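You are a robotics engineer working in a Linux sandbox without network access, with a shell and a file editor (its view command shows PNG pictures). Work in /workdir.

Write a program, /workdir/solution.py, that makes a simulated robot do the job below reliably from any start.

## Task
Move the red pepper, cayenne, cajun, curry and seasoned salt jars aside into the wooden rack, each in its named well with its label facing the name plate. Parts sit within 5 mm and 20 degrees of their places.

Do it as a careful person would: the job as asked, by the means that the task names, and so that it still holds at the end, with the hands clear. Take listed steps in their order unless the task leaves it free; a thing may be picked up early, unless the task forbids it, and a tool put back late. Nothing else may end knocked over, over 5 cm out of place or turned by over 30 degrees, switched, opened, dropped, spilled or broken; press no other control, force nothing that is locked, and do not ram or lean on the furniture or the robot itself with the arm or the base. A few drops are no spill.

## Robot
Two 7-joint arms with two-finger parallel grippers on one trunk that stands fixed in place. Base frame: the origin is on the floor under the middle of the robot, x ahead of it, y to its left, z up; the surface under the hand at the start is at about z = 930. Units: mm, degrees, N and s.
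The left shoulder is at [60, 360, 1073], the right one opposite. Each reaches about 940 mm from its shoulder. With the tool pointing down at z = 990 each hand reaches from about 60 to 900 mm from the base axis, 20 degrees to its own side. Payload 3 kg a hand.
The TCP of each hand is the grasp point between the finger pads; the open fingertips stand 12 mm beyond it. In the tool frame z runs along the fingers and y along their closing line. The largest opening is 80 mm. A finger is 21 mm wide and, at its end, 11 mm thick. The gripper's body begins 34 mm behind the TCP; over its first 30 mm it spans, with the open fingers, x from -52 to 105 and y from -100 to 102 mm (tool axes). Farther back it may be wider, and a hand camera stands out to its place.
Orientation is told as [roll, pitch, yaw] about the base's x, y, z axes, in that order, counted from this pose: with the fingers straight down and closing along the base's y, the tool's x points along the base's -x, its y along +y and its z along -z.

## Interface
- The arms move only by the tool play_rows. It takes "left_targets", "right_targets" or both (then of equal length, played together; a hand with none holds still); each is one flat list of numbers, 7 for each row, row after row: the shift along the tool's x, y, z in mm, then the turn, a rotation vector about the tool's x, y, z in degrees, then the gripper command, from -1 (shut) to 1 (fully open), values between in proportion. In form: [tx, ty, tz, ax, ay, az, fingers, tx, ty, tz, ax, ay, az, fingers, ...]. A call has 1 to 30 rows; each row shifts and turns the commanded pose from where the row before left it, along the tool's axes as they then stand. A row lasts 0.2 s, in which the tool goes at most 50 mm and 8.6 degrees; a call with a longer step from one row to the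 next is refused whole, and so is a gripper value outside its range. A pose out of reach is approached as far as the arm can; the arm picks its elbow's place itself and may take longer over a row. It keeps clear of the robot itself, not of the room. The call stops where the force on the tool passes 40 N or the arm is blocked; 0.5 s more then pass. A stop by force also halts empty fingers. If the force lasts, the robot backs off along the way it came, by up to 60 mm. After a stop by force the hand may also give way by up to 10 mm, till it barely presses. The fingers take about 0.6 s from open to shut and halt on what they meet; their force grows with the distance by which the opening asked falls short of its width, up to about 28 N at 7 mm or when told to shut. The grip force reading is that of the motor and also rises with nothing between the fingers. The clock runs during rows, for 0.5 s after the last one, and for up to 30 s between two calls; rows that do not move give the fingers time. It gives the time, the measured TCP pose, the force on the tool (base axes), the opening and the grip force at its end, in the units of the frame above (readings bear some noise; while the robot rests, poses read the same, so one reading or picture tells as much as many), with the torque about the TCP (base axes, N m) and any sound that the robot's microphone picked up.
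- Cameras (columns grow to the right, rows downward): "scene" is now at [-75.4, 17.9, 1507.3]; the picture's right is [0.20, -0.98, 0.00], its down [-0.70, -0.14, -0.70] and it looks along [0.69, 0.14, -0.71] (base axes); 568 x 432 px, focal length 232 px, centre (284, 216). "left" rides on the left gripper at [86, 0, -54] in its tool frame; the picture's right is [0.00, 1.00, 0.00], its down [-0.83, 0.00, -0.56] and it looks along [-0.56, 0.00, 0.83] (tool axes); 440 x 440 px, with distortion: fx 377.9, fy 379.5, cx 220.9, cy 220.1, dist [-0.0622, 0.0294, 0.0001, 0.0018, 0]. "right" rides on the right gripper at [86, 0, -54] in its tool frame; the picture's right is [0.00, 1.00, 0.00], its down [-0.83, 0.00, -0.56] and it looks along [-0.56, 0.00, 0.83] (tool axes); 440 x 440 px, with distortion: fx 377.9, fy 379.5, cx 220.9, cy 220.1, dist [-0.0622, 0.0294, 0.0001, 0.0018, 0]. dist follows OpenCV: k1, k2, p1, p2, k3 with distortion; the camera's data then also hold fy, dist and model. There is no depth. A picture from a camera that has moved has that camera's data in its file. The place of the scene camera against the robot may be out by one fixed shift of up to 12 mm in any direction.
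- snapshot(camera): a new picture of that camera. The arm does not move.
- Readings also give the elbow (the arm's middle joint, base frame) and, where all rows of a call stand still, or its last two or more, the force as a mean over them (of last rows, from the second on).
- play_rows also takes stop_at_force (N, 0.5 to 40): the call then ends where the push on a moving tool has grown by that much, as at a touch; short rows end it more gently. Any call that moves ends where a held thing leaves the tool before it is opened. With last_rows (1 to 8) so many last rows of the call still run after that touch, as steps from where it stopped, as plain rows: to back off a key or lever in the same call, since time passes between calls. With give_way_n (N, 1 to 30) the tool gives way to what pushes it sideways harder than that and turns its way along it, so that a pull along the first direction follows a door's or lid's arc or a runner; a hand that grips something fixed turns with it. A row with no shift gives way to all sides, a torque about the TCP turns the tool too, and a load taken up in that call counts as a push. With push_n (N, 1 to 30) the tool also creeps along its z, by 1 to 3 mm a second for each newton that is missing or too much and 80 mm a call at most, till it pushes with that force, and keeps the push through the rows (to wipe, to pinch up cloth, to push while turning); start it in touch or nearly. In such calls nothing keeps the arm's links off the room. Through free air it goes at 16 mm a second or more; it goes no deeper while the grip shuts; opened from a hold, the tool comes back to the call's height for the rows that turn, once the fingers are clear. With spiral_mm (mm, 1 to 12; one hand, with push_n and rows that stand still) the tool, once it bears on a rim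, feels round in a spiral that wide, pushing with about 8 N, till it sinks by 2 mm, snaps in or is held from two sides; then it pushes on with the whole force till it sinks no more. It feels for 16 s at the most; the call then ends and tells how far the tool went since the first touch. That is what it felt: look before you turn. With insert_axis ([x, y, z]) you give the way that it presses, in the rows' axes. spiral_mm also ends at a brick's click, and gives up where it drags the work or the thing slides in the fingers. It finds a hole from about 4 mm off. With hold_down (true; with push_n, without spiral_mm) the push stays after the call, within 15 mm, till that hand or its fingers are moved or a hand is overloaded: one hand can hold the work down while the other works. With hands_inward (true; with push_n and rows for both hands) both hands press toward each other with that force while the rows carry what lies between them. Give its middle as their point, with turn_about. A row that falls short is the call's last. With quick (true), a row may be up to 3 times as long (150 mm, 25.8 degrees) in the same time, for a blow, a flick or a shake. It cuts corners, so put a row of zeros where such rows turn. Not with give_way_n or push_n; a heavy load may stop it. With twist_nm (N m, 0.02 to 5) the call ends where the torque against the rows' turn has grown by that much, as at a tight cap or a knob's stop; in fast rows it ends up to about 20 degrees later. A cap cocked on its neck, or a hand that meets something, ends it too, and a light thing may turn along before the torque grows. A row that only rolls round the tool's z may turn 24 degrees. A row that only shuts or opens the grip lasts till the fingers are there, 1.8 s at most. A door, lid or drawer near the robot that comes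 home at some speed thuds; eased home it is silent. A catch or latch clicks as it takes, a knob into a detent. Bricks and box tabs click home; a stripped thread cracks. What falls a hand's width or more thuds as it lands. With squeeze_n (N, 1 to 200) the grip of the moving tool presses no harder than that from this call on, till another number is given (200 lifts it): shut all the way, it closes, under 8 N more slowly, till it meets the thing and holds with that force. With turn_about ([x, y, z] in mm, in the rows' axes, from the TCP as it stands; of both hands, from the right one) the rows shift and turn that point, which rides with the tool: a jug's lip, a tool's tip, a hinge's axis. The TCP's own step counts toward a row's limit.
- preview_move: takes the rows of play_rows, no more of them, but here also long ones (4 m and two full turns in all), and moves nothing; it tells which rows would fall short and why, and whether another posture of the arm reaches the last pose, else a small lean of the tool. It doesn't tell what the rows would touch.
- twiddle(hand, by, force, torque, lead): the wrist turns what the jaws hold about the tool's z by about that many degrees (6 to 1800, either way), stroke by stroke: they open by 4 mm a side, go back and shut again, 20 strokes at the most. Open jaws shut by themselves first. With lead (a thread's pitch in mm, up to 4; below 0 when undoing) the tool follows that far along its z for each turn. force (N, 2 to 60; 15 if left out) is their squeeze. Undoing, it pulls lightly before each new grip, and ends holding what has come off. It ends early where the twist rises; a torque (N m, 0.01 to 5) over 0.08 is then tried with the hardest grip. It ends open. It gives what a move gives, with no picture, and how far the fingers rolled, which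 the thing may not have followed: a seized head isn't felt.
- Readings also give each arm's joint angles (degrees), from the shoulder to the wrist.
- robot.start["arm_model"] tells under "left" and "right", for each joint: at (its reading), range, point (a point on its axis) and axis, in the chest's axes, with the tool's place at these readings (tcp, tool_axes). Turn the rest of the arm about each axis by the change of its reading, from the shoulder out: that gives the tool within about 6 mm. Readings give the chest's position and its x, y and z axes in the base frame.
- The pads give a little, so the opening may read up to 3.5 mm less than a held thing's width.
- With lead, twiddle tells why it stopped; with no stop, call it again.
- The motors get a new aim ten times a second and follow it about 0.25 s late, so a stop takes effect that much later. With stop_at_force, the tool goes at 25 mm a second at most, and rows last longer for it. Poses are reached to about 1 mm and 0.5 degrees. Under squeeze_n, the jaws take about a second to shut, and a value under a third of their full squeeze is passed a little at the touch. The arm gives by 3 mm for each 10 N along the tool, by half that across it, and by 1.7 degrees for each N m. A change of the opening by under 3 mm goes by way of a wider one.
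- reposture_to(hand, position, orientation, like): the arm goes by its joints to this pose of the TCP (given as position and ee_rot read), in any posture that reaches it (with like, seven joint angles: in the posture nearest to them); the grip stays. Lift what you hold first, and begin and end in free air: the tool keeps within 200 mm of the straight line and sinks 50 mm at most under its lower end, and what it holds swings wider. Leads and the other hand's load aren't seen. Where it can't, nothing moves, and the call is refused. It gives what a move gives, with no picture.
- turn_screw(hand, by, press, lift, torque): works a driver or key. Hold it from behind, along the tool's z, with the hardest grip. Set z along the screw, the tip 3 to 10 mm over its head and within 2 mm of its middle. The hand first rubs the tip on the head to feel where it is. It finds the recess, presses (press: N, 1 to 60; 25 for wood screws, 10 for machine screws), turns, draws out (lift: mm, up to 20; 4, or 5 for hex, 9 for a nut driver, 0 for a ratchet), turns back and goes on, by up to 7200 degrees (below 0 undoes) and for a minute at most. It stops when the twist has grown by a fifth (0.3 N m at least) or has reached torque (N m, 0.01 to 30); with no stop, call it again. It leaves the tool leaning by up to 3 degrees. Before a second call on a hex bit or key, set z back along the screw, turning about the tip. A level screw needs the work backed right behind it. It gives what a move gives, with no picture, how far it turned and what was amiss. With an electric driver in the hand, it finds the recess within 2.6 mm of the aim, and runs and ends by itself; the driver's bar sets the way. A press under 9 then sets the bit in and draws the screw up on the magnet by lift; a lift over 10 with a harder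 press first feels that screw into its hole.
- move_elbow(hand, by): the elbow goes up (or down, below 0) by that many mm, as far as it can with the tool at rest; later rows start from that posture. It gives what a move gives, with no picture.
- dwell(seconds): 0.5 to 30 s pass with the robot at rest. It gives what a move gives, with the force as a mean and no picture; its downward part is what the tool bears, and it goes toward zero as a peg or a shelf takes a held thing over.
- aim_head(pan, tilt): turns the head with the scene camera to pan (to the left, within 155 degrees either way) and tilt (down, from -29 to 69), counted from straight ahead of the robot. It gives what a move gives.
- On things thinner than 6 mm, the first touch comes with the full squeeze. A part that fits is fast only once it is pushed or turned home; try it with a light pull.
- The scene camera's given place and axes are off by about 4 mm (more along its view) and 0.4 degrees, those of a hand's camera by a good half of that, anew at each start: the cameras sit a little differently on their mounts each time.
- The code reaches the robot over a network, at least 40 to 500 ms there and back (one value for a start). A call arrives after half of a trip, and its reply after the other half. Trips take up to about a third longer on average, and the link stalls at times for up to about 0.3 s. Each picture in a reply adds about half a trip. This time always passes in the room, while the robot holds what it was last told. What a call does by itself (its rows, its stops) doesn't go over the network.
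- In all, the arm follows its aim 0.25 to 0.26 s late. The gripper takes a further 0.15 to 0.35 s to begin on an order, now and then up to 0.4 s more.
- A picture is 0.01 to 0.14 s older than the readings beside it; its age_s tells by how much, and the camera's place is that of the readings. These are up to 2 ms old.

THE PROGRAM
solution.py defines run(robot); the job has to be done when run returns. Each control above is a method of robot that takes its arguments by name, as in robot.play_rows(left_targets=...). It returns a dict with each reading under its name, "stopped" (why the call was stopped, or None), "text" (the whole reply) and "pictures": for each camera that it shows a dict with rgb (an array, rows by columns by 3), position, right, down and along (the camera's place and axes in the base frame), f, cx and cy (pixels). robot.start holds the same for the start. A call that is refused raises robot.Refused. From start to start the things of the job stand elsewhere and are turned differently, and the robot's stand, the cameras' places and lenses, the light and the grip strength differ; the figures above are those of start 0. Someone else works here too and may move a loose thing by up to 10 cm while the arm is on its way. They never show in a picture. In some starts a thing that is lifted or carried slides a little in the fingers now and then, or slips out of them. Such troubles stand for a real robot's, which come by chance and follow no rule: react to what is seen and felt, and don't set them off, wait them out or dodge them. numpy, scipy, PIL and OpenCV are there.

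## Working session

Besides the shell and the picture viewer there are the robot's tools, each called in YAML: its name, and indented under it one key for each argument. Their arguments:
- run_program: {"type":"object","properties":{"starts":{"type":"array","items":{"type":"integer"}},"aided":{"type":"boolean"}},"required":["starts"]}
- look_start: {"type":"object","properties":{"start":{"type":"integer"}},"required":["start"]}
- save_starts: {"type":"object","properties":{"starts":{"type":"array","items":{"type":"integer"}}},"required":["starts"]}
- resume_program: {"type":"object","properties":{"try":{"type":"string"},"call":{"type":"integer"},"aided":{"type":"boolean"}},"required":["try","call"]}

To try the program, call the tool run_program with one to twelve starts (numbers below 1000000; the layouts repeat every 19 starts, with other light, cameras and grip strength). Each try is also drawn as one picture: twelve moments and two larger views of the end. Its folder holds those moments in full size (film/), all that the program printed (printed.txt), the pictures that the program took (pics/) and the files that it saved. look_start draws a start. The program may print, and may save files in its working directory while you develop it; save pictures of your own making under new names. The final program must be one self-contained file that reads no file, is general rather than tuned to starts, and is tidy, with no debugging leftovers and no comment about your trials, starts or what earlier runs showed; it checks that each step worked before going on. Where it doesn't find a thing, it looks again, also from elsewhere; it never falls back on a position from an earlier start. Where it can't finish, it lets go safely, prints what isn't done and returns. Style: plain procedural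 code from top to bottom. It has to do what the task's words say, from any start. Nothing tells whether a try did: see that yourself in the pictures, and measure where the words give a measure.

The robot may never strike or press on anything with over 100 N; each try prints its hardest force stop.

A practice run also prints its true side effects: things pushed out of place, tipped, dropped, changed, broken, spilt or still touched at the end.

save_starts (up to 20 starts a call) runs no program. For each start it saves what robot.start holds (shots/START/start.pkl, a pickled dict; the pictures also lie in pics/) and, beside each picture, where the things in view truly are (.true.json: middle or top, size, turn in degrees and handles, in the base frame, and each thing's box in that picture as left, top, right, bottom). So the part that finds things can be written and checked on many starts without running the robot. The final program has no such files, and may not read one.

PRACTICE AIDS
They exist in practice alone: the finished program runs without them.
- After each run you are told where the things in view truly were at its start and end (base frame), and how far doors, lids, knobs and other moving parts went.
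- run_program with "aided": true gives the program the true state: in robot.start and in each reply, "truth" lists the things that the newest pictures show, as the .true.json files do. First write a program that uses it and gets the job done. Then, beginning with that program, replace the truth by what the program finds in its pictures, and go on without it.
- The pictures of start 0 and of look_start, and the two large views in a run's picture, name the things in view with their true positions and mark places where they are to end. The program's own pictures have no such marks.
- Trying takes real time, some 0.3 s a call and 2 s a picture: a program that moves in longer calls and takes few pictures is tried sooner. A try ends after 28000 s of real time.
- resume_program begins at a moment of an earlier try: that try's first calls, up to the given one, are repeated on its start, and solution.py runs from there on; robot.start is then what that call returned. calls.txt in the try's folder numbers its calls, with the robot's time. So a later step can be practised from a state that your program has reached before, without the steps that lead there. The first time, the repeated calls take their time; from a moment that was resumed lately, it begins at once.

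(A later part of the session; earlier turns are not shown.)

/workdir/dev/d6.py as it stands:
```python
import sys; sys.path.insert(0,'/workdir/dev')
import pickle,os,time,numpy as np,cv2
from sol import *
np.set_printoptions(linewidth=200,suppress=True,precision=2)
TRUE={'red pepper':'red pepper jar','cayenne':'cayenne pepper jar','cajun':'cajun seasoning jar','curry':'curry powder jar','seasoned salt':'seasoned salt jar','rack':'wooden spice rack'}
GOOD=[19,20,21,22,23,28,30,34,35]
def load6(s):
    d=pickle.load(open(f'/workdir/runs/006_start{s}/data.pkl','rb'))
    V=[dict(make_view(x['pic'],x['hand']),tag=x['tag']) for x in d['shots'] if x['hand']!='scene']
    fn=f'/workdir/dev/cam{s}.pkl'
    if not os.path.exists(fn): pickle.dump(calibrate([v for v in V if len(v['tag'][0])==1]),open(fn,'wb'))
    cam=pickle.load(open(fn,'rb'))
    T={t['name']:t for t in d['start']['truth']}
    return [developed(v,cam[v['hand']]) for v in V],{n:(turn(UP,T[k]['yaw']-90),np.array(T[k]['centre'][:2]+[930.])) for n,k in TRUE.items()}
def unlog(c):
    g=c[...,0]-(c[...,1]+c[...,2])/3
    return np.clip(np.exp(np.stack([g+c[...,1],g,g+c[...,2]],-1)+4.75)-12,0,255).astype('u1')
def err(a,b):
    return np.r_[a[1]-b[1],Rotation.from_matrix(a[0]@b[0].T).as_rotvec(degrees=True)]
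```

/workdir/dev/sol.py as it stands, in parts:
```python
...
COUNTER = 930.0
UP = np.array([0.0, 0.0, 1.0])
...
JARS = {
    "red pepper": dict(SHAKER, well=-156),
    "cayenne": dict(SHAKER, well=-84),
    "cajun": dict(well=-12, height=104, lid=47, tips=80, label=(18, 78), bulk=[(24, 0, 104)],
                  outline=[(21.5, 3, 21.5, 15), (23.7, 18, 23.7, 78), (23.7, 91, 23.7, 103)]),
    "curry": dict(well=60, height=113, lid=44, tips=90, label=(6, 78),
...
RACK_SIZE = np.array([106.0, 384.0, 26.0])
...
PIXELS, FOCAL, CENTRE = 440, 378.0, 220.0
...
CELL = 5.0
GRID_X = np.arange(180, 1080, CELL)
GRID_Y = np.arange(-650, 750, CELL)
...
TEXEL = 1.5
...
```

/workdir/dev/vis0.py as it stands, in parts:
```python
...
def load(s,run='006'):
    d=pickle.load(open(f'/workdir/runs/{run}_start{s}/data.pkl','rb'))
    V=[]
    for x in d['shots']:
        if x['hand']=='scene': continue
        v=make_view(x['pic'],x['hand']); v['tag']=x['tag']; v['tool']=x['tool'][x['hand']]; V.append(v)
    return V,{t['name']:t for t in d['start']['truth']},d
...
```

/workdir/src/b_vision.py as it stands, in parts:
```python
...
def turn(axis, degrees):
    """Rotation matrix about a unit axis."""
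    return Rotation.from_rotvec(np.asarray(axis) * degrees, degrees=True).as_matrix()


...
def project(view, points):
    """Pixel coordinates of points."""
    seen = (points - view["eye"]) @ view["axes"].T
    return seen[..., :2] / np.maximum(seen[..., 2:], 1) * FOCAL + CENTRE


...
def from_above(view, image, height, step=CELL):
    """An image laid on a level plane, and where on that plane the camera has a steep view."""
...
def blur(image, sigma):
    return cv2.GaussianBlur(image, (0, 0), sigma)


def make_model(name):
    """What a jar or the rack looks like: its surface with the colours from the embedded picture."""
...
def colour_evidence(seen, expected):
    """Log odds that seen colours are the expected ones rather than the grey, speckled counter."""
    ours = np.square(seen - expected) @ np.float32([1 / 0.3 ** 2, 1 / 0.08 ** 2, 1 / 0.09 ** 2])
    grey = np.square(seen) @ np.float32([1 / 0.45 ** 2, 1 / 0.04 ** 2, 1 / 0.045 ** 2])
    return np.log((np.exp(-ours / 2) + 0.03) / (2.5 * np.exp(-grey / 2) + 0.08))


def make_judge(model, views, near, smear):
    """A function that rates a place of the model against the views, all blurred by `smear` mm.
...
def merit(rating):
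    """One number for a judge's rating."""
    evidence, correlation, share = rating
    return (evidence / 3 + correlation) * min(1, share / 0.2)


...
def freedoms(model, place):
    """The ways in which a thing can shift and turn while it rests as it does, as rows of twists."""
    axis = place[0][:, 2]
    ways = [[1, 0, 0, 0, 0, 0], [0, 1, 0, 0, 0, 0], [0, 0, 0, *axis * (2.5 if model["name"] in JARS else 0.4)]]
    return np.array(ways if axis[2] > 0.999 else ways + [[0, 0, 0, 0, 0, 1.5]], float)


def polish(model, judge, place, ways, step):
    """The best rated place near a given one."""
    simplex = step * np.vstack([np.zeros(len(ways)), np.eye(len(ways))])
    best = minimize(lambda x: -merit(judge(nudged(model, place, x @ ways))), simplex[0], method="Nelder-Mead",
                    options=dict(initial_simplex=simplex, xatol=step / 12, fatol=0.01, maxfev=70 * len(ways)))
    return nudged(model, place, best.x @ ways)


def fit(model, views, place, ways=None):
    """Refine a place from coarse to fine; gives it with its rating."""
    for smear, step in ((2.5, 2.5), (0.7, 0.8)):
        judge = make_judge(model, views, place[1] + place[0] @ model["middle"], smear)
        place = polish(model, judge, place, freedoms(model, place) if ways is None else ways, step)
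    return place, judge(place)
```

View /workdir/dev/t.png

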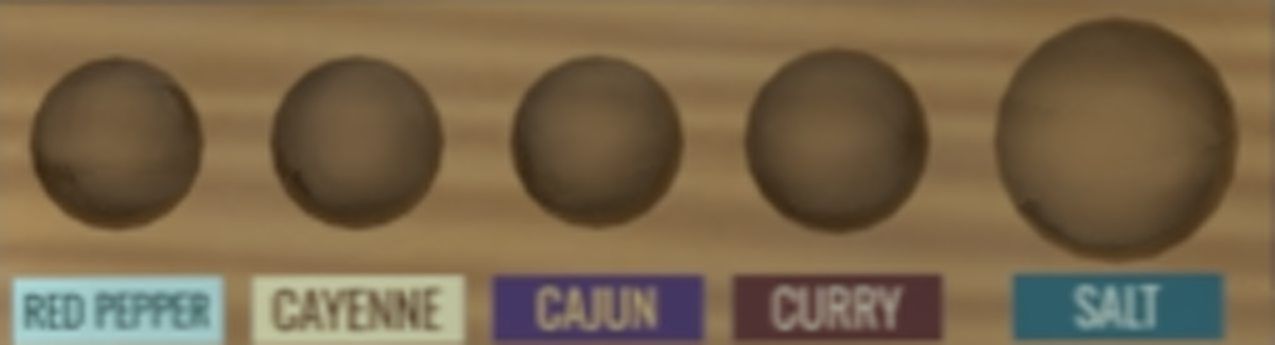

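```bash
cd /workdir; cat >> src/b_vision.py <<'E'


def convincing(rating):
    """Whether a rating shows that the thing really is there."""
    evidence, correlation, share = rating
    return evidence > 0.6 and correlation > 0.45 and share > 0.15


def best_views(views, point, count):
    """The nearest views that show a point, one from each standpoint."""
    chosen = []
    for view in sorted(views, key=lambda v: np.linalg.norm(v["eye"] - point)):
        column, row = np.rint(project(view, point)).astype(int)
        shown = 15 < column < PIXELS - 15 and 15 < row < PIXELS - 15 and view["free"][row, column]
        if shown and all(np.linalg.norm(view["eye"] - other["eye"]) > 60 for other in chosen):
            chosen.append(view)
    return chosen[:count]


def peaks(score, count, apart):
    """Counter points under the highest local maxima of a map."""
    rows, columns = np.nonzero(score == ndimage.maximum_filter(score, int(2 * apart / CELL) + 1))
    order = np.argsort(-score[rows, columns])[:count]
    return [(rows[k], columns[k]) for k in order]


def best_of(model, views, groups):
    """Fit the likeliest guesses of each group of nearby guesses; the best convincing place, or None."""
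    leads = []
    for guesses in groups:
        middle = guesses[0][1] + guesses[0][0] @ model["middle"]
        near = best_views(views, middle, 3)
        if not near:
            continue
        judge = make_judge(model, near, middle, 4)
        guesses = sorted(guesses, key=lambda guess: -merit(judge(guess)))
        middle = polish(model, judge, guesses[0], freedoms(model, guesses[0])[:2], 6)[1] - guesses[0][1]
        guesses = sorted([(rotation, foot + middle) for rotation, foot in guesses[:60]],
                         key=lambda guess: -merit(judge(guess)))
        for guess in guesses[:3]:
            place = polish(model, judge, guess, freedoms(model, guess), 4)
            leads.append((merit(judge(place)), place, near))
    leads.sort(key=lambda lead: -lead[0])
    fits = [fit(model, near, place) for _, place, near in leads[:3]]
    fits = [found for found in fits if convincing(found[1])]
    return max(fits, key=lambda found: merit(found[1]))[0] if fits else None


def find_rack(model, views):
    """Search the views for the rack."""
    layers = [from_above(view, view["colour"], COUNTER + RACK_SIZE[2]) for view in views]
    plan = sum(image * seen[..., None] for image, seen in layers) / (sum(s for _, s in layers)[..., None] + 1e-3)
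    emphasis, half = np.float32([0.25, 1, 1]), 40
    plan = np.pad(plan.astype(np.float32) * emphasis, ((half, half), (half, half), (0, 0)))
    top = blur(model["colours"], 1.5) * emphasis
    yaws, scores = np.arange(0, 360, 3), []
    for yaw in yaws:
        linear = turn(UP, -yaw)[1::-1, :2] * CELL / TEXEL
        affine = np.column_stack([linear, (np.array(top.shape[1::-1]) - 1) / 2 - linear @ [half, half]])
        template, mask = (cv2.warpAffine(image, affine, (2 * half + 1,) * 2, flags=cv2.WARP_INVERSE_MAP)
                          for image in (top, np.ones(top.shape[:2], np.float32)))
        scores.append(2 * cv2.matchTemplate(plan, template, cv2.TM_CCORR) / mask.sum()
                      - cv2.matchTemplate(np.square(plan).sum(2), mask, cv2.TM_CCORR) / mask.sum())
    return best_of(model, views, [[(turn(UP, yaws[np.argmax(np.array(scores)[:, row, column])]),
                                    np.array([GRID_X[column], GRID_Y[row], COUNTER]))]
                                  for row, column in peaks(np.max(scores, 0), 2, 40)])


def jar_spots(model, views, count):
    """Counter points at which the views show most of a jar's colours."""
    palette = blur(model["colours"], 1)[model["printed"]]
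    palette = palette[::len(palette) // 24]
    total = weights = 0
    for view in views:
        small = cv2.resize(blur(view["colour"], 1.2), (PIXELS // 2,) * 2, interpolation=cv2.INTER_AREA)
        odds = np.log(np.mean([np.exp(colour_evidence(small, colour)) for colour in palette], 0))
        image, seen = from_above(view, cv2.resize(blur(odds, 1), (PIXELS,) * 2), COUNTER + 32)
        total, weights = total + image * seen, weights + seen
    score = blur(total / (weights + 0.5) - 1 / (weights + 0.5), 2.5)
    return [np.array([GRID_X[column], GRID_Y[row], COUNTER]) for row, column in peaks(score, count, 25)]


def standing(foot):
    """Guesses for a jar that stands at a point."""
    return [(turn(UP, spin), foot) for spin in range(0, 360, 15)]


def find_jar(model, views):
    """Search the views for a jar that stands on the counter."""
    return best_of(model, views, [standing(spot) for spot in jar_spots(model, views, 6)])
E
cat > dev/e1.py <<'E'
from d6 import *
cv2.setNumThreads(1)
M={n:make_model(n) for n in TRUE}
for s in map(int,sys.argv[1:]):
    V,T=load6(s); S=[v for v in V if len(v['tag'][0])==1 and v['tag'][2]==0]
    for n in TRUE:
        t=time.time(); p=(find_rack if n=='rack' else find_jar)(M[n],S); t=time.time()-t
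        rank='' if n=='rack' else [int(np.linalg.norm(q-T[n][1])) for q in jar_spots(M[n],S,4)]
        mid=T[n][1]+M[n]['middle']
        print(s,f'{n:14s} {t:4.1f}',None if p is None else (err(p,T[n])[[0,1,5]],np.array(make_judge(M[n],best_views(S,mid,3),mid,.7)(p))),rank,flush=True)
E
cd dev; python3 build.py; export OMP_NUM_THREADS=1 OPENBLAS_NUM_THREADS=1; python3 e1.py 19 20 21 22 23 > a.txt & python3 e1.py 28 30 34 35 24 > b.txt; wait; cat a.txt b.txt
```

```text
19 red pepper      3.1 (array([0.38, 0.62, 1.19]), array([1.82, 0.78, 1.  ])) [5, 203, 192, 427]
19 cayenne         3.1 (array([ 0.49,  0.57, -0.19]), array([1.76, 0.76, 1.  ])) [474, 288, 490, 439]
19 cajun           3.6 (array([0.54, 0.84, 0.06]), array([1.22, 0.78, 1.  ])) [8, 259, 258, 253]
19 curry           5.3 None [125, 130, 324, 308]
19 seasoned salt   5.2 (array([-0.06, -1.32,  0.02]), array([2.09, 0.77, 0.74])) [227, 23, 473, 279]
19 rack            7.0 (array([-0.51,  1.24, -0.09]), array([2.25, 0.89, 0.77])) 
20 red pepper      4.4 (array([-0.02, -0.6 ,  0.3 ]), array([2.01, 0.81, 1.  ])) [7, 527, 526, 667]
20 cayenne         5.1 (array([ 0.29, -1.16, -1.33]), array([1.88, 0.8 , 1.  ])) [8, 305, 278, 373]
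20 cajun           3.6 (array([ 1.84, -0.76, -0.5 ]), array([1.3 , 0.79, 1.  ])) [3, 607, 626, 816]
20 curry           5.0 None [182, 682, 448, 438]
20 seasoned salt   2.4 (array([ 0.95, -0.16, -0.06]), array([1.6 , 0.85, 0.99])) [316, 465, 362, 17]
20 rack            5.6 (array([-0.27, -1.  , -0.01]), array([1.8 , 0.82, 0.9 ])) 
21 red pepper      3.5 (array([ 0.78, -0.57, -0.01]), array([2.07, 0.8 , 0.98])) [1, 263, 357, 512]
21 cayenne         3.2 (array([ 0.51, -0.92, -0.94]), array([1.35, 0.81, 1.  ])) [192, 347, 419, 154]
21 cajun           2.6 (array([ 1.45, -0.11, -0.94]), array([1.23, 0.75, 1.  ])) [3, 395, 314, 286]
21 curry           3.9 None [228, 190, 360, 215]
21 seasoned salt   3.4 (array([ 0.73, -0.71, -2.07]), array([1.58, 0.85, 1.  ])) [374, 428, 543, 11]
21 rack            7.1 (array([ 0.69, -0.89,  0.01]), array([2.26, 0.87, 0.82])) 
22 red pepper      4.4 (array([ 0.11, -1.07,  1.69]), array([1.9 , 0.86, 1.  ])) [7, 346, 498, 339]
22 cayenne         2.8 (array([-0.76,  1.21, -1.23]), array([1.69, 0.87, 0.99])) [362, 213, 464, 358]
22 cajun           3.4 (array([ 1.29, -0.07,  0.64]), array([1.48, 0.81, 1.  ])) [5, 315, 316, 422]
22 curry           4.3 (array([ 2.15, -1.24,  5.38]), array([1.  , 0.51, 1.  ])) [251, 213, 731, 729]
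22 seasoned salt   3.4 (array([ 1.36, -0.41, -0.09]), array([1.96, 0.9 , 1.  ])) [26, 206, 236, 78]
22 rack            6.2 (array([-0.55,  0.91, -0.12]), array([2.1 , 0.9 , 0.61])) 
23 red pepper      2.8 (array([ 1.31,  0.44, -0.23]), array([2.  , 0.83, 1.  ])) [3, 122, 396, 381]
23 cayenne         3.2 (array([0.67, 0.81, 0.78]), array([1.69, 0.8 , 1.  ])) [507, 126, 495, 473]
23 cajun           3.3 (array([ 1.22, -1.68, -0.29]), array([1.15, 0.71, 1.  ])) [6, 450, 464, 539]
23 curry           3.9 (array([ 1.34, -0.87,  5.85]), array([0.9 , 0.54, 1.  ])) [170, 165, 678, 481]
23 seasoned salt   2.6 (array([ 0.87, -0.69,  0.19]), array([2.06, 0.81, 0.76])) [283, 21, 738, 360]
23 rack            6.3 (array([0.26, 0.86, 0.11]), array([2.23, 0.88, 0.89])) 
28 red pepper      3.6 (array([ 1.04, -1.14,  0.42]), array([2.04, 0.88, 1.  ])) [8, 195, 393, 388]
28 cayenne         3.2 (array([ 1.28, -1.06, -0.12]), array([2.18, 0.88, 1.  ])) [5, 354, 293, 263]
28 cajun           3.0 (array([ 0.92, -1.31, -1.74]), array([1.47, 0.81, 0.88])) [4, 465, 453, 292]
28 curry           5.5 None [398, 226, 540, 353]
28 seasoned salt   3.3 (array([ 1.76, -1.36, -0.27]), array([1.94, 0.8 , 1.  ])) [352, 127, 400, 18]
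28 rack            7.2 (array([ 1.09, -0.9 ,  0.19]), array([2.27, 0.88, 0.9 ])) 
30 red pepper      3.1 (array([-0.69,  1.52,  0.65]), array([2.03, 0.85, 1.  ])) [8, 301, 301, 93]
30 cayenne         3.7 (array([ 0.75,  1.21, -0.25]), array([1.83, 0.82, 0.98])) [456, 518, 221, 429]
30 cajun           3.2 (array([ 0.38,  0.96, -0.49]), array([1.17, 0.72, 1.  ])) [509, 9, 578, 218]
30 curry           5.6 None [484, 204, 535, 723]
30 seasoned salt   2.8 (array([ 0.16,  1.7 , -0.06]), array([1.9 , 0.86, 1.  ])) [209, 17, 149, 334]
30 rack            6.3 (array([-0.37,  1.53, -0.37]), array([2.17, 0.89, 0.75])) 
34 red pepper      3.1 (array([-2.05, -0.7 , -0.45]), array([1.76, 0.83, 1.  ])) [5, 514, 485, 268]
34 cayenne         3.5 None [343, 340, 521, 200]
34 cajun           2.7 (array([-0.21,  0.02, -0.98]), array([0.77, 0.72, 0.99])) [5, 587, 776, 638]
34 curry           3.9 None [213, 348, 767, 551]
34 seasoned salt   3.0 (array([-0.36,  0.29,  1.14]), array([1.8 , 0.84, 1.  ])) [95, 25, 188, 398]
34 rack            6.0 (array([-0.18, -1.81,  0.14]), array([1.97, 0.84, 0.88])) 
35 red pepper      3.2 (array([ 0.67, -1.14,  0.09]), array([2.14, 0.87, 1.  ])) [2, 440, 315, 135]
35 cayenne         4.2 (array([-0.4 , -0.89, 19.79]), array([2.13, 0.82, 1.  ])) [5, 283, 419, 247]
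35 cajun           3.3 (array([1.23, 1.74, 0.24]), array([1.75, 0.83, 1.  ])) [3, 445, 445, 503]
35 curry           3.9 None [185, 452, 596, 209]
35 seasoned salt   3.0 (array([ 0.72,  0.89, -0.47]), array([1.84, 0.83, 1.  ])) [218, 219, 23, 204]
35 rack            6.5 (array([ 0.04, -0.51,  0.22]), array([2.11, 0.88, 0.88])) 
24 red pepper      3.4 (array([ 0.19, -0.04,  2.41]), array([1.83, 0.72, 0.99])) [7, 288, 338, 422]
24 cayenne         3.3 (array([0.89, 1.84, 0.4 ]), array([1.89, 0.72, 1.  ])) [411, 356, 211, 4]
24 cajun           3.5 (array([1.38, 0.02, 0.2 ]), array([0.82, 0.62, 1.  ])) [383, 4, 275, 363]
24 curry           4.4 None [161, 318, 142, 541]
24 seasoned salt   2.7 (array([ 1.94, -1.07,  0.29]), array([1.84, 0.84, 1.  ])) [260, 340, 15, 309]
24 rack            6.8 (array([ 0.83,  0.34, -0.5 ]), array([2.11, 0.81, 0.88])) 
```

```bash
cd /workdir/dev; cat > e2.py <<'E'
from d6 import *
d=pickle.load(open('/workdir/runs/006_start35/data.pkl','rb'))
for x in d['shots']:
    for t in x['truth']:
        if t['name']=='cayenne pepper jar': print(x['tag'],t['centre'],t['yaw'],end=' | ')
print([t for t in d['start']['truth'] if 'cayenne' in t['name']])
tex=pickle.load(open('tex.pkl','rb'))
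top=np.hstack([np.pad(np.roll(unlog(tex[n]+[.1,0,0])[::-1],48,1),((0,80-len(tex[n])),(0,0),(0,0))) for n in JARS])
top=cv2.resize(top,(1760,294),interpolation=cv2.INTER_CUBIC)
ims=[]
for s in (19,21,28,30):
    V,T=load6(s); v=[v for v in V if v['tag'][:2]==('look','curry powder jar')][0]
    c=project(v,T['curry'][1]+55*UP); ims.append(cv2.resize(cv2.getRectSubPix(v['rgb'],(200,200),tuple(c))[::-1,::-1],(440,440),interpolation=cv2.INTER_CUBIC))
cv2.imwrite('t.png',np.vstack([top,np.hstack(ims)])[:,:,::-1])
E
python3 e2.py
```

```text
('A', 560, 0) [740.0, 202.0, 982.0] -57.0 | ('A', 560, -45) [740.0, 202.0, 982.0] -57.0 | ('A', 350, 0) [740.0, 202.0, 982.0] -57.0 | ('A', 350, -45) [740.0, 202.0, 982.0] -57.0 | ('A', 140, 0) [740.0, 202.0, 982.0] -57.0 | ('A', 140, -45) [740.0, 202.0, 982.0] -57.0 | ('B', 60, 0) [740.0, 202.0, 982.0] -57.0 | ('B', 60, 45) [740.0, 202.0, 982.0] -57.0 | ('B', 280, 0) [740.0, 202.0, 982.0] -57.0 | ('B', 280, 45) [740.0, 202.0, 982.0] -57.0 | ('C', 400, 0) [740.0, 202.0, 982.0] -57.0 | ('C', 400, -45) [740.0, 202.0, 982.0] -57.0 | ('C', 170, 0) [740.0, 202.0, 982.0] -57.0 | ('C', 170, -45) [740.0, 202.0, 982.0] -57.0 | ('D', 0, 0) [740.0, 202.0, 982.0] -57.0 | ('D', 0, 45) [740.0, 202.0, 982.0] -57.0 | ('E', 0, 0) [740.0, 202.0, 982.0] -57.0 | ('look', 'red pepper jar', 0) [740.0, 202.0, 982.0] -57.0 | ('look', 'cayenne pepper jar', 0) [740.0, 202.0, 982.0] -57.0 | ('rack', 0, 0) [740.0, 202.0, 982.0] -57.0 | ('A', -460, 0) [740.0, 202.0, 982.0] -57.0 | ('A', -460, 45) [740.0, 202.0, 982.0] -57.0 | ('A', -250, 0) [740.0, 202.0, 982.0] -57.0 | ('A', -250, 45) [740.0, 202.0, 982.0] -57.0 | ('A', -40, 0) [740.0, 202.0, 982.0] -57.0 | ('A', -40, 45) [740.0, 202.0, 982.0] -57.0 | ('B', -60, 0) [740.0, 202.0, 982.0] -57.0 | ('B', -60, -45) [740.0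, 202.0, 982.0] -57.0 | ('B', -280, 0) [740.0, 202.0, 982.0] -57.0 | ('B', -280, -45) [740.0, 202.0, 982.0] -57.0 | ('C', -400, 0) [740.0, 202.0, 982.0] -57.0 | ('C', -400, 45) [740.0, 202.0, 982.0] -57.0 | ('C', -170, 0) [740.0, 202.0, 982.0] -57.0 | ('C', -170, 45) [740.0, 202.0, 982.0] -57.0 | ('D', 0, 0) [740.0, 202.0, 982.0] -57.0 | ('D', 0, 45) [740.0, 202.0, 982.0] -57.0 | ('E', 0, 0) [740.0, 202.0, 982.0] -57.0 | ('look', 'cajun seasoning jar', 0) [740.0, 202.0, 982.0] -57.0 | ('look', 'curry powder jar', 0) [740.0, 202.0, 982.0] -57.0 | ('look', 'seasoned salt jar', 0) [740.0, 202.0, 982.0] -57.0 | ('scene', 0, 0) [740.0, 202.0, 982.0] -57.0 | [{'name': 'cayenne pepper jar', 'centre': [740.0, 202.0, 982.0], 'size': [48.0, 48.0, 103.0], 'yaw': -57.0, 'tilt': 0, 'foot_top_z': [930.0, 1033.0]}, {'name': 'cayenne pepper jar lid', 'centre': [740.0, 202.0, 1029.0], 'size': [49.0, 49.0, 16.0], 'yaw': -57.0, 'tilt': 0, 'foot_top_z': [1021.0, 1037.0]}]
```

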